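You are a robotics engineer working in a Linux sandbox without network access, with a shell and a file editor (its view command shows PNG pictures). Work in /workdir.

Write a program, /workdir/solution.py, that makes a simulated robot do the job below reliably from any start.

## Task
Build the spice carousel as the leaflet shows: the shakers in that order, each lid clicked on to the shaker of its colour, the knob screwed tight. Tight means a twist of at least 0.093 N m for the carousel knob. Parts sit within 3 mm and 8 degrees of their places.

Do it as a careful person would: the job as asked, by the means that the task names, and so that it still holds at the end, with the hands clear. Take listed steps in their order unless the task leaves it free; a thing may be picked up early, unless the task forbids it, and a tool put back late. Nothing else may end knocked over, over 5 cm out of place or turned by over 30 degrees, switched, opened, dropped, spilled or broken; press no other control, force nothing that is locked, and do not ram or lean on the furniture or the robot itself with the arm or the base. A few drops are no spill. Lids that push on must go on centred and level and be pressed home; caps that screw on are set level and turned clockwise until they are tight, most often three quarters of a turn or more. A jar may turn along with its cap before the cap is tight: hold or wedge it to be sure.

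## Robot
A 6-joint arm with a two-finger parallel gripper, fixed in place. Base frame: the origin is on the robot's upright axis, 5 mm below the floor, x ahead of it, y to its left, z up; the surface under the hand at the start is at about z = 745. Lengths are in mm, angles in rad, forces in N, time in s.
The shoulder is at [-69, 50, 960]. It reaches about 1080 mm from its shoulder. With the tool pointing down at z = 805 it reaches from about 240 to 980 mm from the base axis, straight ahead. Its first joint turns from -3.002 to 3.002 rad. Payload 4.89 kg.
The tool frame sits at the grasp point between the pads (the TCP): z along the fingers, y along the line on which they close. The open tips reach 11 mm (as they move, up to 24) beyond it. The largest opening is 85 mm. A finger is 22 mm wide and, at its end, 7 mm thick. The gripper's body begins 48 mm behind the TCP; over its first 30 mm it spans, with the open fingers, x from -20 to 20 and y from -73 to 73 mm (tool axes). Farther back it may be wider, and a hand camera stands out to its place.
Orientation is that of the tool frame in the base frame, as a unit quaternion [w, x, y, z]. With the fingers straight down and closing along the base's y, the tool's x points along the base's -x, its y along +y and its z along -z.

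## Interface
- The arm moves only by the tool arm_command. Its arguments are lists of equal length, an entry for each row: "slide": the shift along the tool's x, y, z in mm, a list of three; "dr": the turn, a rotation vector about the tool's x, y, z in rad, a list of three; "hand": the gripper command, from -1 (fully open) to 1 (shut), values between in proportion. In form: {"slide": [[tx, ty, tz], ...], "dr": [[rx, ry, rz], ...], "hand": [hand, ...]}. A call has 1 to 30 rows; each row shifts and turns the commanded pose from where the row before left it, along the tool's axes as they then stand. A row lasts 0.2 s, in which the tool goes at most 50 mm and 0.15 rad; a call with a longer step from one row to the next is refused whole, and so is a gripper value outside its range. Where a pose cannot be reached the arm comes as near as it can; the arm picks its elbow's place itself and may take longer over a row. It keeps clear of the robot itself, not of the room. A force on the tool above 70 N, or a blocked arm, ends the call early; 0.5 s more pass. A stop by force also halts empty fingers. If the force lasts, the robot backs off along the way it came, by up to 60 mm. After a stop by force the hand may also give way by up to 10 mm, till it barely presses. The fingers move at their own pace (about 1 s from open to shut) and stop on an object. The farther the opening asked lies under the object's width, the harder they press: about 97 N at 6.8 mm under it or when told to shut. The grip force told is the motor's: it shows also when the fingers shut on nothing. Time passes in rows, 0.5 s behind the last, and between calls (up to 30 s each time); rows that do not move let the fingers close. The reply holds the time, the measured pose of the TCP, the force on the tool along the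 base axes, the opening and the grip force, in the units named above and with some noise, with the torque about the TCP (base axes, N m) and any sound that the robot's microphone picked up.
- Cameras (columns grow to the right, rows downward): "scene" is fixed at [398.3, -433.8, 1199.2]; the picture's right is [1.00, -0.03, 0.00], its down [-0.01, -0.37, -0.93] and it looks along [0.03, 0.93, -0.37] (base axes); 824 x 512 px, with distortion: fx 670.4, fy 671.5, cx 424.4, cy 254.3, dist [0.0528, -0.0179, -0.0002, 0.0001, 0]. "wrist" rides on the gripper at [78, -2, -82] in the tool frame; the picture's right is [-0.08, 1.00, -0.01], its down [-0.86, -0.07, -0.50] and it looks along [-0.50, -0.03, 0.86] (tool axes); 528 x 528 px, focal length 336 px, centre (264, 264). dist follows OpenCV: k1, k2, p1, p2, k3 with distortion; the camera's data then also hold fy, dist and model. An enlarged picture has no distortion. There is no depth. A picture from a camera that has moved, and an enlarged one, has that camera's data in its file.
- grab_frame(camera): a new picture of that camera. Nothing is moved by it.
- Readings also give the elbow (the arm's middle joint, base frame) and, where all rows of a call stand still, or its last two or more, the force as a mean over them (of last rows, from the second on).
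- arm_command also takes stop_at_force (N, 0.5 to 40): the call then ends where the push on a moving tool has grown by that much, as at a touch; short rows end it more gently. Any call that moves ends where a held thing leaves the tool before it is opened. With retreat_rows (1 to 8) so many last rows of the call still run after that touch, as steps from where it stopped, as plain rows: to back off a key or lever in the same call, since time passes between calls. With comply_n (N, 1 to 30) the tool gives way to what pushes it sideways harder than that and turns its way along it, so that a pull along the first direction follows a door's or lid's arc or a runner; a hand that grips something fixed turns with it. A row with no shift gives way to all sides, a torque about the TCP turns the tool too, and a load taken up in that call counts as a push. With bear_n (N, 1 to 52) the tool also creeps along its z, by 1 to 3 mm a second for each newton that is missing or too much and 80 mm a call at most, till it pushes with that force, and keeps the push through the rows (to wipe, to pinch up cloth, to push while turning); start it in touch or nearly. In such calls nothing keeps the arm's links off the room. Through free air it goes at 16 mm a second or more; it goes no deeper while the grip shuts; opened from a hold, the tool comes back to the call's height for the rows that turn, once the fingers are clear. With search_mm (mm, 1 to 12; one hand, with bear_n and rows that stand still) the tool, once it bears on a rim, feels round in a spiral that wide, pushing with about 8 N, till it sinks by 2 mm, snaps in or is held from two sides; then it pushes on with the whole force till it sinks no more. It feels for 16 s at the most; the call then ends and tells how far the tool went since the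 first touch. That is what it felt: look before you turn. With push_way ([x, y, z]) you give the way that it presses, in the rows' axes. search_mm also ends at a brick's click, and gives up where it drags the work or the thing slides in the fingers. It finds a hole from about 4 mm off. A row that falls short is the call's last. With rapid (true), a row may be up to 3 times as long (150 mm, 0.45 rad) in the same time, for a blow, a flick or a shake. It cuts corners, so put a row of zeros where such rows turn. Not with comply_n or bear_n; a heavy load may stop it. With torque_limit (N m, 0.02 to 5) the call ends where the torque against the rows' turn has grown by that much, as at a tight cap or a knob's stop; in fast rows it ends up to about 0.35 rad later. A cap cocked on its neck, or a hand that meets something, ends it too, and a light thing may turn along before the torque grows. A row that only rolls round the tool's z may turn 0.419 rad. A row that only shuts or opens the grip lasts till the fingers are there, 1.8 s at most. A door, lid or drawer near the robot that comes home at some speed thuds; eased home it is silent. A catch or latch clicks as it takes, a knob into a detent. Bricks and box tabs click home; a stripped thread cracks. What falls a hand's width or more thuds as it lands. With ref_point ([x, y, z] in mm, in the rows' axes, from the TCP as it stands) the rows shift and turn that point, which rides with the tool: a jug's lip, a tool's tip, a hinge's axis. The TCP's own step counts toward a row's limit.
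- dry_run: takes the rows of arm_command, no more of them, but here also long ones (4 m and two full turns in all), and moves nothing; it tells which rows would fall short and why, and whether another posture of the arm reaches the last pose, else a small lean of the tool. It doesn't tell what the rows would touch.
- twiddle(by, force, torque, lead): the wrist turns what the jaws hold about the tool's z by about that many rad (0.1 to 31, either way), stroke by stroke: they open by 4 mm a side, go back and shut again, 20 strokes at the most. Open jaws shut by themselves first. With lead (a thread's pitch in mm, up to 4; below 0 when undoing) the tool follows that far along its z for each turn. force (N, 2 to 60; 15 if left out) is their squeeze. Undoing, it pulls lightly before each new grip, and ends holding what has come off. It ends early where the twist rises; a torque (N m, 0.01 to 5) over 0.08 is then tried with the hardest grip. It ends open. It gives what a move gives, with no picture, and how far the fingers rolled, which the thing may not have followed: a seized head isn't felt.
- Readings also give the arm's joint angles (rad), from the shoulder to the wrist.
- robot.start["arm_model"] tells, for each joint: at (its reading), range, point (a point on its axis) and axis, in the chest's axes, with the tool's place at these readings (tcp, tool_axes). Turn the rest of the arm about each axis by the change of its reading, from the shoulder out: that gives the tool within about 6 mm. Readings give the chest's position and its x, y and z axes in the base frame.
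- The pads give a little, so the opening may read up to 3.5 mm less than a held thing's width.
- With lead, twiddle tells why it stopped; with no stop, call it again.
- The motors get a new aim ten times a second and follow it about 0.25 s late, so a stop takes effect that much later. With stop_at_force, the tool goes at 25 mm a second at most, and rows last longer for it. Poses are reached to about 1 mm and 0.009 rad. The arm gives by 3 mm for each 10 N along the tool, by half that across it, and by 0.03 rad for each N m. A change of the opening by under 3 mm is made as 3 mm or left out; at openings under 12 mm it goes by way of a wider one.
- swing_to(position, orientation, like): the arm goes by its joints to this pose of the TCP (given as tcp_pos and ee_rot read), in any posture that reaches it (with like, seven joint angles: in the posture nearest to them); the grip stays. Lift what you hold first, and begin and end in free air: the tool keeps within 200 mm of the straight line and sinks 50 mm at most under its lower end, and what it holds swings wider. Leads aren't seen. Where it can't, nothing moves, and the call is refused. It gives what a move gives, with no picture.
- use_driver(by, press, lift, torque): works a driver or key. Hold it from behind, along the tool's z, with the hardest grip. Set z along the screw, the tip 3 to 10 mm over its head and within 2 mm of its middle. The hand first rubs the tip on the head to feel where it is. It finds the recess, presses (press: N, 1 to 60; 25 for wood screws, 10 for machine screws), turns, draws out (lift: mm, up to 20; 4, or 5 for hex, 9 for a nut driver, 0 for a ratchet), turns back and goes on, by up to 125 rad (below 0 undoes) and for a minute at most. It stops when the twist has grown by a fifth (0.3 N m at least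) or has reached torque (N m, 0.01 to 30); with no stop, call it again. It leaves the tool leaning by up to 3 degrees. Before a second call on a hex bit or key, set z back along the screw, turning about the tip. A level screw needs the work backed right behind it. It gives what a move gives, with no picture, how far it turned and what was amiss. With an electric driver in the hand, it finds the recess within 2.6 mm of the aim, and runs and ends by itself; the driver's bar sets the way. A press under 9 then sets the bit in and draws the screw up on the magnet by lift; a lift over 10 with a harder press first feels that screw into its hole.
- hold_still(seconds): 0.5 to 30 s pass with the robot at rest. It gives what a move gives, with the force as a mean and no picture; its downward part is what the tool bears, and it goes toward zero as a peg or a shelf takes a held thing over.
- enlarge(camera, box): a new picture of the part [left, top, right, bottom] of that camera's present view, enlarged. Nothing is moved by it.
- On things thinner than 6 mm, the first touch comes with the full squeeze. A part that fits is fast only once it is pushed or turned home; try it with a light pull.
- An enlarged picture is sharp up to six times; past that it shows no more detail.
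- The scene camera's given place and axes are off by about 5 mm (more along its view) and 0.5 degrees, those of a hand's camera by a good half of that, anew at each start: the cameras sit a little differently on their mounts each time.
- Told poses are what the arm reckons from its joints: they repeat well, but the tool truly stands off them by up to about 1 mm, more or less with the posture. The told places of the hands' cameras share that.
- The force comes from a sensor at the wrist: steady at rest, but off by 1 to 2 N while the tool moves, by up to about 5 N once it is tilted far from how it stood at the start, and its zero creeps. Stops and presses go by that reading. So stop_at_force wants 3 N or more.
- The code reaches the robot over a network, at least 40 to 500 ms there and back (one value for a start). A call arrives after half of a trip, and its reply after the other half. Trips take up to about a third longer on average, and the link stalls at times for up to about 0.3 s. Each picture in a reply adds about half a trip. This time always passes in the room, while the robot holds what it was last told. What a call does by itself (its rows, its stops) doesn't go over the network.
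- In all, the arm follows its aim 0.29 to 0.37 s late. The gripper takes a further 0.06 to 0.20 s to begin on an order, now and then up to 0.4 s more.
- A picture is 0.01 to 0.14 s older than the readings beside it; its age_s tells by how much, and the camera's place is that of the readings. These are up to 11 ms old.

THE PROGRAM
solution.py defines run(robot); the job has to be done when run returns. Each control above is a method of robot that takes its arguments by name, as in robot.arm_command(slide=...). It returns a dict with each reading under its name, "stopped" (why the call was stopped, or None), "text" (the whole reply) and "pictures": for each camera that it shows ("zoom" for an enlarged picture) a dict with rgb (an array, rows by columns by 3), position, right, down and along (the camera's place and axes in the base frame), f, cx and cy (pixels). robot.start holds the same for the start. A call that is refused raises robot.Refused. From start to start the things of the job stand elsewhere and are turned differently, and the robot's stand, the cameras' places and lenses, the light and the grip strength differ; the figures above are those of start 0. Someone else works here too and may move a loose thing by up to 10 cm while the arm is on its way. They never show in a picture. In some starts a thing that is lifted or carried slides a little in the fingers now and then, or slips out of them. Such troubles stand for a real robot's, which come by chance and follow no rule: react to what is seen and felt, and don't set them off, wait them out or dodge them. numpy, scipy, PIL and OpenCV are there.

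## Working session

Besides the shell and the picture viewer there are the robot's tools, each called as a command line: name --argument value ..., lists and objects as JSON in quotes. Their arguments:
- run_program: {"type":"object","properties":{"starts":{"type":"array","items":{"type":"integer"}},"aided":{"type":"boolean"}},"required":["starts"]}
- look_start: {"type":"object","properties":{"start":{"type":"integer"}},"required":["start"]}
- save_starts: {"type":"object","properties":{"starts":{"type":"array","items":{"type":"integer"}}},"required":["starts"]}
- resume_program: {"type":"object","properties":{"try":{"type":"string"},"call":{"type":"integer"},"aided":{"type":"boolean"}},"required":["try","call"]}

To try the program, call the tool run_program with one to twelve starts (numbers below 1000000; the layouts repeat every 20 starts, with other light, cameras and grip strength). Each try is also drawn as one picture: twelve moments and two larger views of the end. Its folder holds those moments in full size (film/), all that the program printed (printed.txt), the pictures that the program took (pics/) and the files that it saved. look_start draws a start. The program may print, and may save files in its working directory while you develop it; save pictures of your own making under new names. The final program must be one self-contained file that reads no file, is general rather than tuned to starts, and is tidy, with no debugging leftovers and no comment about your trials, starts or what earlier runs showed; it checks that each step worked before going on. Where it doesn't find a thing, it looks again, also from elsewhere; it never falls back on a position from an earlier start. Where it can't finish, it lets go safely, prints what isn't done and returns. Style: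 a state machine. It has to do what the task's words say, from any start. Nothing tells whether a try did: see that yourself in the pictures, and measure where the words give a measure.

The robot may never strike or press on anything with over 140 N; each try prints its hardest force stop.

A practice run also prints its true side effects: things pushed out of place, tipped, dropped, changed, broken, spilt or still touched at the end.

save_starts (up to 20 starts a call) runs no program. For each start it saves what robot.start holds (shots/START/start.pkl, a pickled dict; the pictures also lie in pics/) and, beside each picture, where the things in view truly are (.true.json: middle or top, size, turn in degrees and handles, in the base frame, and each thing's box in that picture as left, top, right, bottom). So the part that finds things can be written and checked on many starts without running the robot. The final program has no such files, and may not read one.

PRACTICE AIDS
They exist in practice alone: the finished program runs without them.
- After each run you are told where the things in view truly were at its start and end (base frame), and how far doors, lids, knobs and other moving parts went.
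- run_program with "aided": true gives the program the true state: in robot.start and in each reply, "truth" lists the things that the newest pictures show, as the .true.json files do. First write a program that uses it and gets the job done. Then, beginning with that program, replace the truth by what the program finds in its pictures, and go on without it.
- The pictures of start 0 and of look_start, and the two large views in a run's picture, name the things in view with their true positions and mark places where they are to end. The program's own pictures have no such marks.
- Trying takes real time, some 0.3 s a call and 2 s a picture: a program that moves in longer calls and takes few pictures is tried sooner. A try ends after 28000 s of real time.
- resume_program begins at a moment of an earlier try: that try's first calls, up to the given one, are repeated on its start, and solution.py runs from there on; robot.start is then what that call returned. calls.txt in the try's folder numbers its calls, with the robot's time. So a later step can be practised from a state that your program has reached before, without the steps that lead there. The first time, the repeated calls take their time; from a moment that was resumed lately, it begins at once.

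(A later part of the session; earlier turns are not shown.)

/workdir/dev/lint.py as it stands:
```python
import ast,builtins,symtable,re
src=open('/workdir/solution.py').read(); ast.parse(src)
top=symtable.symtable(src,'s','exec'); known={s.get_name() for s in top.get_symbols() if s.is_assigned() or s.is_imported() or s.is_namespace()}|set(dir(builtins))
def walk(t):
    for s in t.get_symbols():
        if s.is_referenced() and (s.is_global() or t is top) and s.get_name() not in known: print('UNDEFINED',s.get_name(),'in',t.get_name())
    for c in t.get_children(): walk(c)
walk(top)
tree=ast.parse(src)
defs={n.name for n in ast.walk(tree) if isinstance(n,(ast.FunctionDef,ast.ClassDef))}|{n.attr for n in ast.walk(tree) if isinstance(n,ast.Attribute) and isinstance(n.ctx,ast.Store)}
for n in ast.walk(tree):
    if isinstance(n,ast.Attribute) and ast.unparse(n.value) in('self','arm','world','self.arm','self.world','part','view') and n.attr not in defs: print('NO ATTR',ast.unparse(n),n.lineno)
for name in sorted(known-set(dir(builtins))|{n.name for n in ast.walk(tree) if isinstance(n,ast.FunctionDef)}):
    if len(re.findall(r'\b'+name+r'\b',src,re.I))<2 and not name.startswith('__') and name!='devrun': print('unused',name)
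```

run_program --starts '[44,51,39,45,29,26,40]' --aided true

```text
start 44: the program ran to its end; ended at 219 s after 95 calls; force stops 0; side effects: carousel bearing was dropped, not set down; picture: runs/018_start44/film.png
truly, at the start (base frame, mm): bearing ring middle [461.0, -115.0, 743.0], turned -20.0 degrees; spice turntable middle [639.0, 133.0, 773.0], turned -51.0 degrees; red paprika shaker middle [468.0, -323.0, 773.0], turned -145.0 degrees; green marjoram shaker middle [585.0, -184.0, 773.0], turned -131.0 degrees; yellow caraway shaker middle [548.0, -415.0, 765.0], turned 63.0 degrees; black pepper shaker middle [695.0, -255.0, 773.0], turned -157.0 degrees; blue garlic shaker middle [530.0, -45.0, 773.0], turned 114.0 degrees; red shaker lid middle [607.0, -286.0, 748.0], turned -72.0 degrees; green shaker lid middle [717.0, -358.0, 748.0], turned 51.0 degrees; yellow shaker lid middle [497.0, 161.0, 746.0], turned 110.0 degrees; black shaker lid middle [468.0, -221.0, 748.0], turned 125.0 degrees; blue shaker lid middle [526.0, -140.0, 748.0], turned 43.0 degrees; carousel knob middle [537.0, 208.0, 754.0], turned 126.0 degrees
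truly, at the end (base frame, mm): bearing ring middle [619.0, -69.0, 770.0], turned -18.0 degrees; spice turntable middle [639.0, 133.0, 773.0], turned -51.0 degrees; red paprika shaker middle [468.0, -323.0, 773.0], turned -145.0 degrees; green marjoram shaker middle [585.0, -184.0, 773.0], turned -131.0 degrees; yellow caraway shaker middle [548.0, -415.0, 765.0], turned 63.0 degrees; black pepper shaker middle [695.0, -255.0, 773.0], turned -157.0 degrees; blue garlic shaker middle [530.0, -45.0, 773.0], turned 114.0 degrees; red shaker lid middle [607.0, -286.0, 748.0], turned -72.0 degrees; green shaker lid middle [717.0, -358.0, 748.0], turned 51.0 degrees; yellow shaker lid middle [497.0, 161.0, 746.0], turned 110.0 degrees; black shaker lid middle [468.0, -221.0, 748.0], turned 125.0 degrees; blue shaker lid middle [526.0, -140.0, 748.0], turned 43.0 degrees; carousel knob middle [537.0, 208.0, 754.0], turned 126.0 degrees; carousel foot middle [650.0, -60.0, 800.0], turned -96.0 degrees; carousel parts board middle [631.0, -58.0, 736.0], turned -96.0 degrees
CARRY (ring): emulated slip
LOCATE (ring): the ring is not where it was seen
LOCATE (ring): there is no place to look from
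LOCATE (ring): there is no place to look from
LOCATE (ring): there is no place to look from
LOCATE (ring): there is no place to look from
LOCATE (ring): there is no place to look from
LOCATE (ring): there is no place to look from
Not done: ring, turntable, knob, red shaker, green shaker, yellow shaker, black shaker, blue shaker, red lid, green lid, yellow lid, black lid, blue lid

start 51: the program ran to its end; ended at 547 s after 211 calls; force stops 0; side effects: carousel bearing was dropped, not set down; picture: runs/018_start51/film.png
truly, at the start (base frame, mm): bearing ring middle [505.0, 70.0, 763.0], turned -130.0 degrees; spice turntable middle [652.0, 241.0, 790.0], turned 158.0 degrees; red paprika shaker middle [460.0, -233.0, 782.0], turned 169.0 degrees; green marjoram shaker middle [538.0, -250.0, 790.0], turned -142.0 degrees; yellow caraway shaker middle [650.0, -168.0, 790.0], turned -138.0 degrees; black pepper shaker middle [616.0, -309.0, 790.0], turned -76.0 degrees; blue garlic shaker middle [541.0, -128.0, 790.0], turned -169.0 degrees; red shaker lid middle [629.0, -253.0, 765.0], turned 55.0 degrees; green shaker lid middle [696.0, -298.0, 765.0], turned -43.0 degrees; yellow shaker lid middle [475.0, -70.0, 765.0], turned -82.0 degrees; black shaker lid middle [714.0, -207.0, 765.0], turned -40.0 degrees; blue shaker lid middle [561.0, -379.0, 763.0], turned -138.0 degrees; carousel knob middle [503.0, 211.0, 772.0], turned 38.0 degrees; carousel foot middle [645.0, -23.0, 816.0], turned -88.0 degrees; carousel parts board middle [627.0, -23.0, 754.0], turned -88.0 degrees; spice carousel leaflet middle [898.0, -15.0, 883.0], turned -89.0 degrees
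truly, at the end (base frame, mm): bearing ring middle [623.0, 0.0, 787.0], turned -144.0 degrees; spice turntable middle [652.0, 241.0, 790.0], turned 158.0 degrees; red paprika shaker middle [460.0, -233.0, 782.0], turned 169.0 degrees; green marjoram shaker middle [538.0, -250.0, 790.0], turned -142.0 degrees; yellow caraway shaker middle [650.0, -168.0, 790.0], turned -138.0 degrees; black pepper shaker middle [616.0, -309.0, 790.0], turned -76.0 degrees; blue garlic shaker middle [541.0, -128.0, 790.0], turned -169.0 degrees; red shaker lid middle [629.0, -253.0, 765.0], turned 55.0 degrees; green shaker lid middle [696.0, -298.0, 765.0], turned -43.0 degrees; yellow shaker lid middle [475.0, -70.0, 765.0], turned -82.0 degrees; black shaker lid middle [714.0, -207.0, 765.0], turned -40.0 degrees; blue shaker lid middle [561.0, -379.0, 763.0], turned -138.0 degrees; carousel knob middle [503.0, 211.0, 772.0], turned 38.0 degrees; carousel foot middle [645.0, -23.0, 816.0], turned -88.0 degrees; carousel parts board middle [627.0, -23.0, 754.0], turned -88.0 degrees; spice carousel leaflet middle [898.0, -15.0, 883.0], turned -89.0 degrees
CARRY (ring): emulated slip
LOCATE (ring): the ring is not where it was seen
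LOCATE (ring): the ring is not where it was seen
LOCATE (ring): the ring is not where it was seen
LOCATE (ring): the ring is not where it was seen
LOCATE (ring): the ring is not where it was seen
LOCATE (ring): the ring is not where it was seen
LOCATE (ring): the ring is not where it was seen
Not done: ring, turntable, knob, red shaker, green shaker, yellow shaker, black shaker, blue shaker, red lid, green lid, yellow lid, black lid, blue lid

start 39: the program ran to its end; ended at 504 s after 212 calls; force stops 0; side effects: carousel bearing was dropped, not set down; picture: runs/018_start39/film.png
truly, at the start (base frame, mm): bearing ring middle [491.0, -37.0, 755.0], turned -10.0 degrees; spice turntable middle [647.0, 229.0, 782.0], turned -132.0 degrees; red paprika shaker middle [568.0, -298.0, 783.0], turned 68.0 degrees; green marjoram shaker middle [534.0, -217.0, 783.0], turned 151.0 degrees; yellow caraway shaker middle [749.0, -329.0, 783.0], turned 69.0 degrees; black pepper shaker middle [527.0, -125.0, 783.0], turned 164.0 degrees; blue garlic shaker middle [715.0, -220.0, 783.0], turned 26.0 degrees; red shaker lid middle [479.0, -263.0, 757.0], turned 151.0 degrees; green shaker lid middle [742.0, -380.0, 757.0], turned -70.0 degrees; yellow shaker lid middle [473.0, 241.0, 757.0], turned 55.0 degrees; black shaker lid middle [456.0, 32.0, 755.0], turned 125.0 degrees; blue shaker lid middle [505.0, -399.0, 749.0], turned 167.0 degrees; carousel knob middle [492.0, 136.0, 764.0], turned -96.0 degrees; carousel foot middle [642.0, -39.0, 809.0], turned -91.0 degrees; carousel parts board middle [622.0, -39.0, 746.0], turned -91.0 degrees
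truly, at the end (base frame, mm): bearing ring middle [609.0, -38.0, 779.0], turned -31.0 degrees; spice turntable middle [647.0, 229.0, 782.0], turned -132.0 degrees; red paprika shaker middle [568.0, -298.0, 783.0], turned 68.0 degrees; green marjoram shaker middle [534.0, -217.0, 783.0], turned 151.0 degrees; yellow caraway shaker middle [749.0, -329.0, 783.0], turned 69.0 degrees; black pepper shaker middle [527.0, -125.0, 783.0], turned 164.0 degrees; blue garlic shaker middle [715.0, -220.0, 783.0], turned 26.0 degrees; red shaker lid middle [479.0, -263.0, 757.0], turned 151.0 degrees; green shaker lid middle [742.0, -380.0, 757.0], turned -70.0 degrees; yellow shaker lid middle [473.0, 241.0, 757.0], turned 55.0 degrees; black shaker lid middle [456.0, 32.0, 755.0], turned 125.0 degrees; blue shaker lid middle [505.0, -399.0, 749.0], turned 167.0 degrees; carousel knob middle [492.0, 136.0, 764.0], turned -96.0 degrees; carousel foot middle [642.0, -39.0, 809.0], turned -91.0 degrees; carousel parts board middle [622.0, -39.0, 746.0], turned -91.0 degrees
CARRY (ring): emulated slip
LOCATE (ring): the ring is not where it was seen
LOCATE (ring): the ring is not where it was seen
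LOCATE (ring): the ring is not where it was seen
LOCATE (ring): the ring is not where it was seen
LOCATE (ring): the ring is not where it was seen
LOCATE (ring): the ring is not where it was seen
LOCATE (ring): the ring is not where it was seen
Not done: ring, turntable, knob, red shaker, green shaker, yellow shaker, black shaker, blue shaker, red lid, green lid, yellow lid, black lid, blue lid

start 45: the program ran to its end; ended at 1036 s after 540 calls; force stops 0; side effects: none; picture: runs/018_start45/film.png
truly, at the start (base frame, mm): bearing ring middle [209.0, 563.0, 747.0], turned -52.0 degrees; spice turntable middle [296.0, 759.0, 775.0], turned 144.0 degrees; red paprika shaker middle [435.0, 333.0, 775.0], turned 100.0 degrees; green marjoram shaker middle [523.0, 471.0, 775.0], turned -71.0 degrees; yellow caraway shaker middle [648.0, 436.0, 775.0], turned 100.0 degrees; black pepper shaker middle [714.0, 484.0, 767.0], turned 80.0 degrees; blue garlic shaker middle [336.0, 434.0, 775.0], turned -47.0 degrees; red shaker lid middle [594.0, 522.0, 749.0], turned 38.0 degrees; green shaker lid middle [441.0, 411.0, 749.0], turned 92.0 degrees; yellow shaker lid middle [237.0, 508.0, 749.0], turned -17.0 degrees; black shaker lid middle [549.0, 228.0, 749.0], turned -3.0 degrees; blue shaker lid middle [678.0, 303.0, 747.0], turned 162.0 degrees; carousel knob middle [122.0, 649.0, 756.0], turned -23.0 degrees; carousel foot middle [424.0, 552.0, 802.0], turned -45.0 degrees; carousel parts board middle [411.0, 539.0, 738.0], turned -45.0 degrees
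truly, at the end (base frame, mm): spice turntable middle [424.0, 552.0, 809.0], turned 98.0 degrees; red paprika shaker middle [383.0, 513.0, 818.0], turned 28.0 degrees; green marjoram shaker middle [448.0, 501.0, 818.0], turned -146.0 degrees; yellow caraway shaker middle [480.0, 559.0, 818.0], turned 139.0 degrees; black pepper shaker middle [469.0, 708.0, 759.0], turned -135.0 degrees; blue garlic shaker middle [337.0, 434.0, 775.0], turned -47.0 degrees; red shaker lid middle [597.0, 525.0, 749.0], turned 38.0 degrees; green shaker lid middle [448.0, 409.0, 749.0], turned 93.0 degrees; yellow shaker lid middle [237.0, 508.0, 749.0], turned -17.0 degrees; black shaker lid middle [549.0, 228.0, 749.0], turned -3.0 degrees; blue shaker lid middle [678.0, 303.0, 747.0], turned 162.0 degrees; carousel knob middle [424.0, 552.0, 862.0], turned 174.0 degrees; carousel foot middle [424.0, 552.0, 802.0], turned -45.0 degrees; carousel parts board middle [411.0, 539.0, 738.0], turned -45.0 degrees; spice carousel leaflet middle [601.0, 731.0, 866.0], turned -45.0 degrees
CARRY (red shaker): emulated slip
CARRY (green shaker): emulated slip
LOCATE (yellow shaker): the yellow shaker is not where it was seen
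CARRY (yellow shaker): emulated slip
CARRY (black shaker): emulated slip
PICK (black shaker): there is no room to grasp the black shaker
PICK (black shaker): there is no room to grasp the black shaker
PICK (black shaker): there is no room to grasp the black shaker
PICK (black shaker): there is no room to grasp the black shaker
PICK (black shaker): there is no room to grasp the black shaker
PICK (black shaker): there is no room to grasp the black shaker
PICK (black shaker): there is no room to grasp the black shaker
Not done: black shaker, blue shaker, red lid, green lid, yellow lid, black lid, blue lid

start 29: the program ran to its end; ended at 1187 s after 652 calls; force stops 0; side effects: carousel marjoram was dropped, not set down; carousel paprika was dropped, not set down; carousel caraway was dropped, not set down; carousel pepper was dropped, not set down; picture: runs/018_start29/film.png
truly, at the start (base frame, mm): bearing ring middle [527.0, 536.0, 744.0], turned 115.0 degrees; spice turntable middle [248.0, 695.0, 771.0], turned 24.0 degrees; red paprika shaker middle [495.0, 362.0, 771.0], turned 51.0 degrees; green marjoram shaker middle [261.0, 341.0, 751.0], turned -40.0 degrees; yellow caraway shaker middle [484.0, 493.0, 771.0], turned -64.0 degrees; black pepper shaker middle [651.0, 493.0, 771.0], turned 127.0 degrees; blue garlic shaker middle [653.0, 328.0, 763.0], turned -121.0 degrees; red shaker lid middle [142.0, 603.0, 746.0], turned -146.0 degrees; green shaker lid middle [461.0, 254.0, 746.0], turned -58.0 degrees; yellow shaker lid middle [519.0, 225.0, 746.0], turned 47.0 degrees; black shaker lid middle [264.0, 488.0, 746.0], turned -102.0 degrees; blue shaker lid middle [351.0, 331.0, 744.0], turned -176.0 degrees; carousel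 knob middle [80.0, 635.0, 752.0], turned 40.0 degrees
truly, at the end (base frame, mm): spice turntable middle [372.0, 558.0, 805.0], turned 35.0 degrees; red paprika shaker middle [338.0, 514.0, 813.0], turned 167.0 degrees; green marjoram shaker middle [404.0, 513.0, 813.0], turned -114.0 degrees; yellow caraway shaker middle [414.0, 580.0, 818.0], turned 56.0 degrees; black pepper shaker middle [372.0, 613.0, 813.0], turned 158.0 degrees; blue garlic shaker middle [320.0, 576.0, 813.0], turned -27.0 degrees; red shaker lid middle [130.0, 612.0, 746.0], turned -148.0 degrees; green shaker lid middle [461.0, 254.0, 746.0], turned -58.0 degrees; yellow shaker lid middle [519.0, 225.0, 746.0], turned 47.0 degrees; black shaker lid middle [264.0, 488.0, 746.0], turned -102.0 degrees; blue shaker lid middle [351.0, 331.0, 744.0], turned -176.0 degrees; carousel knob middle [372.0, 558.0, 856.0], turned -144.0 degrees; carousel foot middle [372.0, 558.0, 797.0], turned -40.0 degrees; carousel parts board middle [359.0, 543.0, 735.0], turned -40.0 degrees; spice carousel leaflet middle [533.0, 748.0, 863.0], turned -40.0 degrees
CARRY (red shaker): emulated slip
CARRY (green shaker): emulated slip
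CARRY (yellow shaker): emulated slip
CARRY (black shaker): emulated slip
CARRY (blue shaker): emulated slip
Not done: red lid, green lid, yellow lid, black lid, blue lid

start 26: the program ran to its end; ended at 1143 s after 708 calls; force stops 0; side effects: none; picture: runs/018_start26/film.png
truly, at the start (base frame, mm): bearing ring middle [425.0, 376.0, 753.0], turned -2.0 degrees; spice turntable middle [435.0, 633.0, 780.0], turned -5.0 degrees; red paprika shaker middle [733.0, 241.0, 780.0], turned -3.0 degrees; green marjoram shaker middle [656.0, 349.0, 780.0], turned 103.0 degrees; yellow caraway shaker middle [584.0, 214.0, 780.0], turned -131.0 degrees; black pepper shaker middle [679.0, 183.0, 780.0], turned -4.0 degrees; blue garlic shaker middle [758.0, 202.0, 780.0], turned 130.0 degrees; red shaker lid middle [331.0, 543.0, 756.0], turned 157.0 degrees; green shaker lid middle [821.0, 306.0, 753.0], turned -28.0 degrees; yellow shaker lid middle [492.0, 241.0, 756.0], turned 133.0 degrees; black shaker lid middle [599.0, 291.0, 756.0], turned -170.0 degrees; blue shaker lid middle [369.0, 379.0, 756.0], turned -174.0 degrees; carousel knob middle [229.0, 551.0, 762.0], turned -81.0 degrees
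truly, at the end (base frame, mm): spice turntable middle [531.0, 441.0, 813.0], turned -52.0 degrees; red paprika shaker middle [489.0, 408.0, 821.0], turned 57.0 degrees; green marjoram shaker middle [549.0, 390.0, 821.0], turned 36.0 degrees; yellow caraway shaker middle [586.0, 443.0, 821.0], turned -115.0 degrees; black pepper shaker middle [546.0, 493.0, 821.0], turned 70.0 degrees; blue garlic shaker middle [487.0, 470.0, 821.0], turned 78.0 degrees; red shaker lid middle [489.0, 408.0, 851.0], turned 173.0 degrees; green shaker lid middle [549.0, 390.0, 851.0], turned 162.0 degrees; yellow shaker lid middle [586.0, 443.0, 851.0], turned 169.0 degrees; black shaker lid middle [655.0, 523.0, 765.0], turned -153.0 degrees; blue shaker lid middle [369.0, 379.0, 756.0], turned -174.0 degrees; carousel knob middle [531.0, 441.0, 863.0], turned 65.0 degrees; carousel foot middle [531.0, 441.0, 806.0], turned -52.0 degrees; carousel parts board middle [516.0, 429.0, 744.0], turned -52.0 degrees
CARRY (red lid): emulated slip
CARRY (green lid): emulated slip
CARRY (yellow lid): emulated slip
SET_DOWN (yellow lid): the arm did not get there: stopped in row 15: the held thing left the tool; the commanded pose is now the measured one
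CARRY (black lid): emulated slip
LOCATE (black lid): the black lid is not where it was seen
PICK (black lid): there is no room to grasp the black lid
PICK (black lid): there is no room to grasp the black lid
PICK (black lid): there is no room to grasp the black lid
PICK (black lid): there is no room to grasp the black lid
PICK (black lid): there is no room to grasp the black lid
PICK (black lid): there is no room to grasp the black lid
Not done: black lid, blue lid

start 40: the program ran to its end; ended at 1466 s after 812 calls; force stops 0; side effects: none; picture: runs/018_start40/film.png
truly, at the start (base frame, mm): bearing ring middle [715.0, 339.0, 759.0], turned 139.0 degrees; spice turntable middle [344.0, 631.0, 787.0], turned -119.0 degrees; red paprika shaker middle [398.0, 259.0, 778.0], turned 119.0 degrees; green marjoram shaker middle [680.0, 281.0, 787.0], turned 74.0 degrees; yellow caraway shaker middle [639.0, 121.0, 787.0], turned 107.0 degrees; black pepper shaker middle [551.0, 273.0, 787.0], turned 149.0 degrees; blue garlic shaker middle [655.0, 404.0, 787.0], turned -23.0 degrees; red shaker lid middle [445.0, 307.0, 761.0], turned -163.0 degrees; green shaker lid middle [523.0, 193.0, 761.0], turned -33.0 degrees; yellow shaker lid middle [382.0, 332.0, 761.0], turned -148.0 degrees; black shaker lid middle [546.0, 140.0, 761.0], turned -172.0 degrees; blue shaker lid middle [303.0, 425.0, 761.0], turned 25.0 degrees; carousel knob middle [201.0, 592.0, 768.0], turned -85.0 degrees
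truly, at the end (base frame, mm): spice turntable middle [494.0, 450.0, 821.0], turned -119.0 degrees; red paprika shaker middle [453.0, 412.0, 830.0], turned 135.0 degrees; green marjoram shaker middle [518.0, 398.0, 830.0], turned 16.0 degrees; yellow caraway shaker middle [552.0, 456.0, 830.0], turned 130.0 degrees; black pepper shaker middle [506.0, 506.0, 830.0], turned -158.0 degrees; blue garlic shaker middle [444.0, 478.0, 830.0], turned -83.0 degrees; red shaker lid middle [453.0, 412.0, 862.0], turned -30.0 degrees; green shaker lid middle [518.0, 398.0, 862.0], turned 159.0 degrees; yellow shaker lid middle [552.0, 456.0, 862.0], turned 144.0 degrees; black shaker lid middle [517.0, 431.0, 831.0], turned 136.0 degrees; blue shaker lid middle [303.0, 425.0, 761.0], turned 25.0 degrees; carousel knob middle [494.0, 450.0, 874.0], turned 130.0 degrees; carousel foot middle [494.0, 450.0, 814.0], turned -49.0 degrees; carousel parts board middle [480.0, 438.0, 749.0], turned -49.0 degrees
CARRY (red lid): emulated slip
CARRY (green lid): emulated slip
LOCATE (green lid): the green lid is not where it was seen
CARRY (yellow lid): emulated slip
LOCATE (yellow lid): the yellow lid is not where it was seen
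CARRY (black lid): emulated slip
LOCATE (black lid): the black lid is not where it was seen
PICK (black lid): there is no room to grasp the black lid
PICK (black lid): there is no room to grasp the black lid
PICK (black lid): there is no room to grasp the black lid
PICK (black lid): there is no room to grasp the black lid
PICK (black lid): there is no room to grasp the black lid
PICK (black lid): there is no room to grasp the black lid
Not done: black lid, blue lid
```

```bash
cd /workdir; for d in runs/018_*; do echo == $d; grep -E "DROP|TRUTH|on carousel|SETBACK|leant|Error|track again" $d/dbg.txt | grep -v "emulated" | sed 's/array//g; s/np.float64//g; s/SETBACK//' | cut -c1-130; done
```

```text
== runs/018_start26
[35] TRUTH ring [(([ -14., -123.,    4.]), [425.0, 376.0, 753.0], 0)]
[323] DROP red lid 0
[349] TRUTH red lid [(([-249.,  -98.,    7.]), [299.0, 576.0, 756.0], 180)]
[433] DROP green lid 70
[458] TRUTH green lid [(([129.,  33.,   7.]), [636.0, 360.0, 756.0], 0)]
[499] DROP yellow lid 35
[525] TRUTH yellow lid [(([196., 141.,   5.]), [763.0, 374.0, 754.0], 159)]
[556]  SET_DOWN yellow lid the arm did not get there: stopped in row 15: the held thing left the tool; the commanded pose is now t
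[582] TRUTH yellow lid [(([285., -22.,   7.]), [690.0, 203.0, 756.0], 0)]
[623] DROP black lid 0
[649] TRUTH black lid [(([ 12., 149.,  16.]), [655.0, 523.0, 765.0], 108)]
[655]  LOCATE black lid the black lid is not where it was seen
[671] TRUTH black lid [(([ 12., 149.,  16.]), [655.0, 523.0, 765.0], 108)]
[677]  PICK black lid there is no room to grasp the black lid
[683]  PICK black lid there is no room to grasp the black lid
[689]  PICK black lid there is no room to grasp the black lid
[695]  PICK black lid there is no room to grasp the black lid
[701]  PICK black lid there is no room to grasp the black lid
[707]  PICK black lid there is no room to grasp the black lid
== runs/018_start29
[35] TRUTH ring [(([132.,  83.,   5.]), [527.0, 536.0, 744.0], 0)]
[200] DROP red shaker 70
[221] TRUTH red shaker [(([152., -54.,  21.]), [453.0, 418.0, 760.0], 90)]
[321] DROP green shaker 70
[346] TRUTH green shaker [(([ 161., -105.,   21.]), [427.0, 374.0, 760.0], 90)]
[406] DROP yellow shaker 70
[431] TRUTH yellow shaker [(([197.,  10.,  21.]), [529.0, 438.0, 760.0], 90)]
[494] DROP black shaker 50
[519] TRUTH black shaker [(([147.,  43.,  21.]), [512.0, 496.0, 760.0], 90)]
[582] DROP blue shaker 20
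[607] TRUTH blue shaker [(([-149., -119.,   21.]), [181.0, 563.0, 760.0], 90)]
== runs/018_start39
[35] TRUTH ring [(([   1., -151.,    4.]), [491.0, -37.0, 755.0], 0)]
[51] DROP ring 8
[73] TRUTH ring [(([ -0., -33.,  28.]), [609.0, -38.0, 779.0], 0)]
[79]  LOCATE ring the ring is not where it was seen
[95] TRUTH ring [(([ -0., -33.,  28.]), [609.0, -38.0, 779.0], 0)]
[101]  LOCATE ring the ring is not where it was seen
[117] TRUTH ring [(([ -0., -33.,  28.]), [609.0, -38.0, 779.0], 0)]
[123]  LOCATE ring the ring is not where it was seen
[139] TRUTH ring [(([ -0., -33.,  28.]), [609.0, -38.0, 779.0], 0)]
[145]  LOCATE ring the ring is not where it was seen
[161] TRUTH ring [(([ -0., -33.,  28.]), [609.0, -38.0, 779.0], 0)]
[167]  LOCATE ring the ring is not where it was seen
[183] TRUTH ring [(([ -0., -33.,  28.]), [609.0, -38.0, 779.0], 0)]
[189]  LOCATE ring the ring is not where it was seen
[205] TRUTH ring [(([ -0., -33.,  28.]), [609.0, -38.0, 779.0], 0)]
[211]  LOCATE ring the ring is not where it was seen
== runs/018_start40
[35] TRUTH ring [(([229.,  95.,   6.]), [715.0, 339.0, 759.0], 0)]
[308] DROP red lid 0
[334] TRUTH red lid [(([  89., -121.,    8.]), [460.0, 304.0, 761.0], 180)]
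[412] DROP green lid 0
[438] TRUTH green lid [(([ 212., -194.,   -0.]), [485.0, 163.0, 753.0], 180)]
[462]  LOCATE green lid the green lid is not where it was seen
[492] on carousel []
[492] TRUTH green lid [(([ 171., -124.,   23.]), [512.0, 240.0, 776.0], 90)]
[551] DROP yellow lid 70
[577] TRUTH yellow lid [(([  88., -163.,    8.]), [428.0, 277.0, 761.0], 180)]
[637]  LOCATE yellow lid the yellow lid is not where it was seen
[667] on carousel []
[667] TRUTH yellow lid [(([ 155., -123.,   23.]), [502.0, 253.0, 776.0], 90)]
[727] DROP black lid 70
[753] TRUTH black lid [(([30.,  5., 78.]), [517.0, 431.0, 831.0], 100)]
[759]  LOCATE black lid the black lid is not where it was seen
[775] TRUTH black lid [(([30.,  5., 78.]), [517.0, 431.0, 831.0], 100)]
[781]  PICK black lid there is no room to grasp the black lid
[787]  PICK black lid there is no room to grasp the black lid
[793]  PICK black lid there is no room to grasp the black lid
[799]  PICK black lid there is no room to grasp the black lid
[805]  PICK black lid there is no room to grasp the black lid
[811]  PICK black lid there is no room to grasp the black lid
== runs/018_start44
[35] TRUTH ring [(([  75., -182.,    3.]), [461.0, -115.0, 743.0], 16)]
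[50] DROP ring 8
[72] TRUTH ring [(([ 12., -31.,  30.]), [619.0, -69.0, 770.0], 0)]
[78]  LOCATE ring the ring is not where it was seen
[94] TRUTH ring [(([ 12., -31.,  30.]), [619.0, -69.0, 770.0], 0)]
[94]  LOCATE ring there is no place to look from
[94]  LOCATE ring there is no place to look from
[94]  LOCATE ring there is no place to look from
[94]  LOCATE ring there is no place to look from
[94]  LOCATE ring there is no place to look from
[94]  LOCATE ring there is no place to look from
== runs/018_start45
[35] TRUTH ring [(([-162., -144.,    4.]), [209.0, 563.0, 747.0], 0)]
[193] DROP red shaker 35
[214] TRUTH red shaker [(([  77., -114.,   20.]), [400.0, 416.0, 763.0], 90)]
[277] DROP green shaker 20
[302] TRUTH green shaker [(([174.,  56.,  20.]), [588.0, 469.0, 763.0], 90)]
[372]  LOCATE yellow shaker the yellow shaker is not where it was seen
[388] TRUTH yellow shaker [(([259.,  23.,  32.]), [625.0, 386.0, 775.0], 0)]
[404] DROP yellow shaker 50
[429] TRUTH yellow shaker [(([113.,  38.,  32.]), [532.0, 499.0, 775.0], 0)]
[472] DROP black shaker 20
[497] TRUTH black shaker [(([-79., 142.,  16.]), [469.0, 708.0, 759.0], 90)]
[503]  PICK black shaker there is no room to grasp the black shaker
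[509]  PICK black shaker there is no room to grasp the black shaker
[515]  PICK black shaker there is no room to grasp the black shaker
[521]  PICK black shaker there is no room to grasp the black shaker
[527]  PICK black shaker there is no room to grasp the black shaker
[533]  PICK black shaker there is no room to grasp the black shaker
[539]  PICK black shaker there is no room to grasp the black shaker
== runs/018_start51
[35] TRUTH ring [(([ -97., -137.,    4.]), [505.0, 70.0, 763.0], 0)]
[50] DROP ring 0
[72] TRUTH ring [(([-23., -21.,  28.]), [623.0, 0.0, 787.0], 0)]
[78]  LOCATE ring the ring is not where it was seen
[94] TRUTH ring [(([-23., -21.,  28.]), [623.0, 0.0, 787.0], 0)]
[100]  LOCATE ring the ring is not where it was seen
[116] TRUTH ring [(([-23., -21.,  28.]), [623.0, 0.0, 787.0], 0)]
[122]  LOCATE ring the ring is not where it was seen
[138] TRUTH ring [(([-23., -21.,  28.]), [623.0, 0.0, 787.0], 0)]
[144]  LOCATE ring the ring is not where it was seen
[160] TRUTH ring [(([-23., -21.,  28.]), [623.0, 0.0, 787.0], 0)]
[166]  LOCATE ring the ring is not where it was seen
[182] TRUTH ring [(([-23., -21.,  28.]), [623.0, 0.0, 787.0], 0)]
[188]  LOCATE ring the ring is not where it was seen
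[204] TRUTH ring [(([-23., -21.,  28.]), [623.0, 0.0, 787.0], 0)]
[210]  LOCATE ring the ring is not where it was seen
```

```bash
cd /workdir && wc -l src/*.py && cat build.sh && cat src/00_head.py src/10_shapes.py
```

```text
  114 src/00_head.py
  130 src/10_shapes.py
  253 src/20_vision.py
  278 src/22_find.py
  196 src/30_arm.py
  345 src/40_plan.py
  534 src/50_job.py
    2 src/90_run.py
 1852 total
#!/bin/bash
# build.sh [extra dev file] : development build;  build.sh final : clean build (drops dbg lines)
cd /workdir
if [ "$1" = final ]; then cat src/*.py | grep -v '^\s*dbg(' > solution.py; else cat src/*.py dev/devhead.py $1 > solution.py; fi
python3 dev/lint.py
"""Builds the spice carousel: bearing ring, turntable, knob, shakers, lids.

All parts are solids of revolution. They are found, and measured on the table,
in the hand and in their places, by fitting their outlines to pictures of the
wrist camera. Lengths are in mm, angles in rad, forces in N.
"""
import collections
import enum
import functools
import itertools

import cv2
import numpy as np
from scipy import ndimage
from scipy.optimize import linear_sum_assignment, minimize
from scipy.spatial.transform import Rotation

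UP = np.array([0.0, 0.0, 1.0])
COLOURS = ("red", "green", "yellow", "black", "blue")
TABLE_GUESS = 745.0  # only to begin the search; the real heights are measured
TIGHTENINGS = ((8, 0.2), (14, 0.15), (4, 0.12))  # push and twist (N m), in turn while pads or foot slip
MOST_SETBACKS = 8  # in one step of the leaflet
SEEN = 0.35  # the share of a part's outline that has to lie on edges
SURE = 0.52  # with that share, no other way for the part to lie is tried
NARROWING = (4, 3, 2, 2, 1.5, 1, 1, 0.5, 0.5)  # how far from an outline its edges are sought, round by round


# ---------------------------------------------------------------- geometry

def unit(v):
    v = np.asarray(v, float)
    return v / np.maximum(np.linalg.norm(v, axis=-1, keepdims=True), 1e-12)


def turn(rotvec):
    return Rotation.from_rotvec(rotvec).as_matrix()


def rotvec_of(matrix):
    return Rotation.from_matrix(matrix).as_rotvec()


def angle_between(a, b):
    return float(np.arctan2(np.linalg.norm(np.cross(a, b)), np.dot(a, b)))


def align(a, b):
    """The least rotation that takes direction a to direction b."""
    axis = np.cross(a, b)
    if np.linalg.norm(axis) < 1e-9:
        axis = np.cross(a, [0.6, 0.8, 0.0])
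    return turn(unit(axis) * angle_between(a, b))


def heading(angle):
    return np.array([np.cos(angle), np.sin(angle), 0.0])


def bearing(v):
    return float(np.arctan2(v[1], v[0]))


def wrap(angle):
    return (angle + np.pi) % (2 * np.pi) - np.pi


def level_distance(a, b):
    return float(np.hypot(a[0] - b[0], a[1] - b[1]))


def at_height(point, z):
    return np.array([point[0], point[1], z])


def tool_down(yaw, lean=0.0):
    """Tool axes with the fingers down and the camera looking toward heading yaw.

    A positive lean swings the camera up over the fingers.
    """
    return turn(UP * yaw) @ np.diag([-1.0, 1.0, -1.0]) @ turn([0.0, lean, 0.0])


class Pose:
    """A rigid placement: origin p and axes R (columns)."""

    def __init__(self, p, R=None):
        self.p = np.array(p, float)
        self.R = np.eye(3) if R is None else np.array(R, float)

    def __matmul__(self, other):
        return Pose(self.p + self.R @ other.p, self.R @ other.R)

    def __call__(self, points):
        return np.asarray(points, float) @ self.R.T + self.p

    def inverse(self):
        return Pose(-self.R.T @ self.p, self.R.T)

    def moved(self, shift):
        return Pose(self.p + shift, self.R)

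    def toward(self, other, share):
        spin = rotvec_of(self.R.T @ other.R)
        return Pose(self.p + share * (other.p - self.p), self.R @ turn(share * spin))

    @property
    def axis(self):
        return self.R[:, 2]

    @property
    def tilt(self):
        return angle_between(self.axis, UP)


# ------------------------------------------------------------------ shapes

class Lathe:
    """A surface of revolution, from rows of (radius, height, crease).

    The rows run outward along the underside, up the wall and inward over the
    top. crease weighs a corner as an edge when it is not on the silhouette;
    the rim of a hole has a negative one and is seen only from its open side.
    """

    def __init__(self, rows, centre=(0.0, 0.0)):
        self.rows = np.array(rows, float)
        self.centre = np.array([centre[0], centre[1], 0.0])

    def outline(self, eye, spacing):
        """Points, tangents and weights of the edges that are seen from eye."""
        r, h, crease = self.rows.T
        out, up = unit(np.column_stack([np.diff(h), -np.diff(r)])).T
        eye = eye - self.centre
        away, side = np.hypot(eye[0], eye[1]), bearing(eye)
        pieces = []
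        for i in range(1, len(r) - 1):
            count = int(np.clip(2 * np.pi * r[i] / spacing, 16, 160))
            phi = (np.arange(count) + 0.5) * 2 * np.pi / count
            below, above = (out[j] * (away * np.cos(phi - side) - r[i])
                            + up[j] * (eye[2] - h[i]) > 0 for j in (i - 1, i))
            weight = np.where(below & above, abs(crease[i]), 0.0)
            if crease[i] >= 0:
                weight[below != above] = 1.0
            else:
                face = below if abs(up[i - 1]) > abs(up[i]) else above
                weight[face] = -crease[i]
            c, s, zero = np.cos(phi), np.sin(phi), np.zeros(count)
            pieces.append(np.column_stack([r[i] * c, r[i] * s, h[i] + zero, -s, c, zero, weight])[weight > 0])
        for j in np.flatnonzero(out > 0.05):
            cosine = (r[j] - up[j] * (eye[2] - h[j]) / out[j]) / max(away, 1e-6)
            length = np.hypot(r[j + 1] - r[j], h[j + 1] - h[j])
            count = int(length * away / np.linalg.norm(eye) / spacing + 0.5)
            if abs(cosine) >= 1 or count == 0:
                continue
            share = (np.arange(count)[:, None] + 0.5) / count
            for phi in (side - np.arccos(cosine), side + np.arccos(cosine)):
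                a, b = (r[k] * heading(phi) + h[k] * UP for k in (j, j + 1))
                pieces.append(np.column_stack([a + share * (b - a), np.tile(np.append(unit(b - a), 1.0), (count, 1))]))
        edges = np.vstack(pieces)
        edges[:, :3] += self.centre
        return edges


class Shape:
    """A part at its nominal size; its origin is the middle of its underside."""

    def __init__(self, radius, height, surfaces, keyed=False):
        self.radius, self.height, self.surfaces, self.keyed = radius, height, surfaces, keyed

    def outline(self, pose, scale, eye, spacing):
        eye = pose.inverse()(eye) / scale
        edges = np.vstack([surface.outline(eye, spacing) for surface in self.surfaces])
        return pose(edges[:, :3] * scale), edges[:, 3:6] @ pose.R.T, edges[:, 6]


FOOT_TOP, SPINDLE_TOP = 24.8, 120.0
SEAT_CIRCLE, SEAT_FLOOR, SEAT_RIM = 56.85, 7.9, 21.0
HUB_RADIUS = 14.4
KNOB_SEAT, LID_SEAT = 106.5, 57.0
KNOB_TRAVEL, LID_TRAVEL = 7.0, 2.0  # how far they stand proud until they are fastened
THREAD_PITCH = 1.25
BOARD_THICKNESS = 8.5

FOOT_DISC = Lathe([(0, 3.8, 0), (77.6, 3.8, 1), (77.6, 21.6, 0.4), (74.5, FOOT_TOP, 0.4), (0, FOOT_TOP, 0)])
SPINDLE_TIP = Lathe([(3.85, 108, 0), (3.85, 118.8, 0), (2.7, SPINDLE_TOP, 0.5), (0, SPINDLE_TOP, 0)])
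PLATE = Lathe([(0, 0, 0), (85.66, 0, 1), (85.66, 6.7, 0.3), (84.6, SEAT_FLOOR, 0), (0, SEAT_FLOOR, 0)])
HUB = Lathe([(HUB_RADIUS, 30, 0), (HUB_RADIUS, 64.8, 0.6), (13.7, 65.5, 0), (6.9, 65.5, -0.3),
             (5.35, 63.9, -0.7), (5.35, 0, 0)])
SEATS = [Lathe([(25.6, 7.8, 0), (25.6, SEAT_FLOOR, 1), (25.6, 20.1, 0.2), (22.1, 20.1, -0.7), (22.1, SEAT_FLOOR, 0)],
               SEAT_CIRCLE * heading(k * 2 * np.pi / 5)) for k in range(5)]
RING_BORE = Lathe([(12, 9.8, 0), (7.0, 9.8, -0.5), (5.55, 8.3, -1), (5.55, 0, 0)])
LID_MOUTH = Lathe([(18.2, 10, 0), (18.2, 0, -1), (21.4, 0, 0)])
LABEL = Lathe([(21.5, 16.9, 0), (21.5, 17, 1), (21.5, 46.8, 1), (21.5, 46.9, 0)])
SPICE_TOP = Lathe([(16.8, 56.5, 0), (16.8, 59.7, 0.6), (0, 59.7, 0)])
SPICE_BODY = [Lathe([(0, 2.4, 0), (20.2, 2.4, 0.3), (20.2, 15, 0)]), Lathe([(20.2, 48, 0), (20.2, 52.5, 0), (16.8, 56.5, 0)])]
GLASS = [Lathe([(0, 0, 0), (21.3, 0, 0), (21.3, 15, 0)]), Lathe([(21.3, 48, 0), (21.3, 53, 0), (17.7, 57, 0)]),
         Lathe([(17.7, 57, 0), (17.7, 66, 0), (0, 66, 0)])]

SHAPES = {
    "foot": Shape(77.6, SPINDLE_TOP, [FOOT_DISC, SPINDLE_TIP]),
    "ring": Shape(21.9, 9.8, [Lathe([(0, 0, 0), (21.9, 0, 1), (21.9, 8.9, 0.4), (21.0, 9.8, 0), (0, 9.8, 0)]),
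                              RING_BORE]),
    "turntable": Shape(85.66, 65.5, [PLATE, HUB] + SEATS, keyed=True),
    "knob": Shape(15.9, 27.6, [Lathe([(0, 0, 0), (15.75, 0, 1), (15.9, 15.4, 0.3), (14.25, 22, 0), (8, 27.6, 0.3),
                                      (0, 27.6, 0)])]),
    "shaker": Shape(21.5, 66.6, [LABEL, SPICE_TOP]),
    "lid": Shape(21.7, 15.0, [Lathe([(0, 0, 0), (21.4, 0, 1), (21.66, 13.5, 0.3), (20.2, 15, 0.2), (0, 15, 0)]),
                              LID_MOUTH]),
}
FILLED_SHAKER = Shape(21.5, 66.6, [LABEL, SPICE_TOP] + SPICE_BODY)
SHAKER_ENDS = Shape(21.5, 66.6, [SPICE_TOP] + SPICE_BODY + GLASS)

SMALL_KINDS = ("ring", "lid", "knob", "shaker")
LIES = ([(kind, 0) for kind in SMALL_KINDS],  # the tilts at which parts rest, from the common to the rare
        [("shaker", np.pi / 2)],
        [("knob", np.pi / 2), ("lid", np.pi / 2), ("ring", np.pi / 2), ("shaker", np.pi), ("knob", np.pi)],
        [(kind, tilt) for kind in SMALL_KINDS for tilt in (0.4, 0.8, 1.2)] + [("shaker", 1.9), ("knob", 2.1)])


class Part:
    """A part of the kit where it was last seen. Only shakers and lids have a colour."""

    def __init__(self, kind, pose, quality=0.0, colour=None):
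        self.kind, self.pose, self.quality, self.colour = kind, pose, quality, colour
        self.shape = SHAPES[kind]

    @property
    def name(self):
        return f"{self.colour} {self.kind}" if self.colour else self.kind

    def middle(self, scale):
        return self.pose.p + 0.5 * self.shape.height * scale * self.pose.axis


def fifths(pose):
    """The five poses in which a turntable at pose looks the same."""
    return [pose @ Pose([0, 0, 0], turn(k * 2 * np.pi / 5 * UP)) for k in range(5)]


def pivoted(pose, height, axis):
    """The pose turned to this axis about the point at height on its own."""
    return Pose(pose.p + height * (pose.axis - axis), align(pose.axis, axis) @ pose.R)
```

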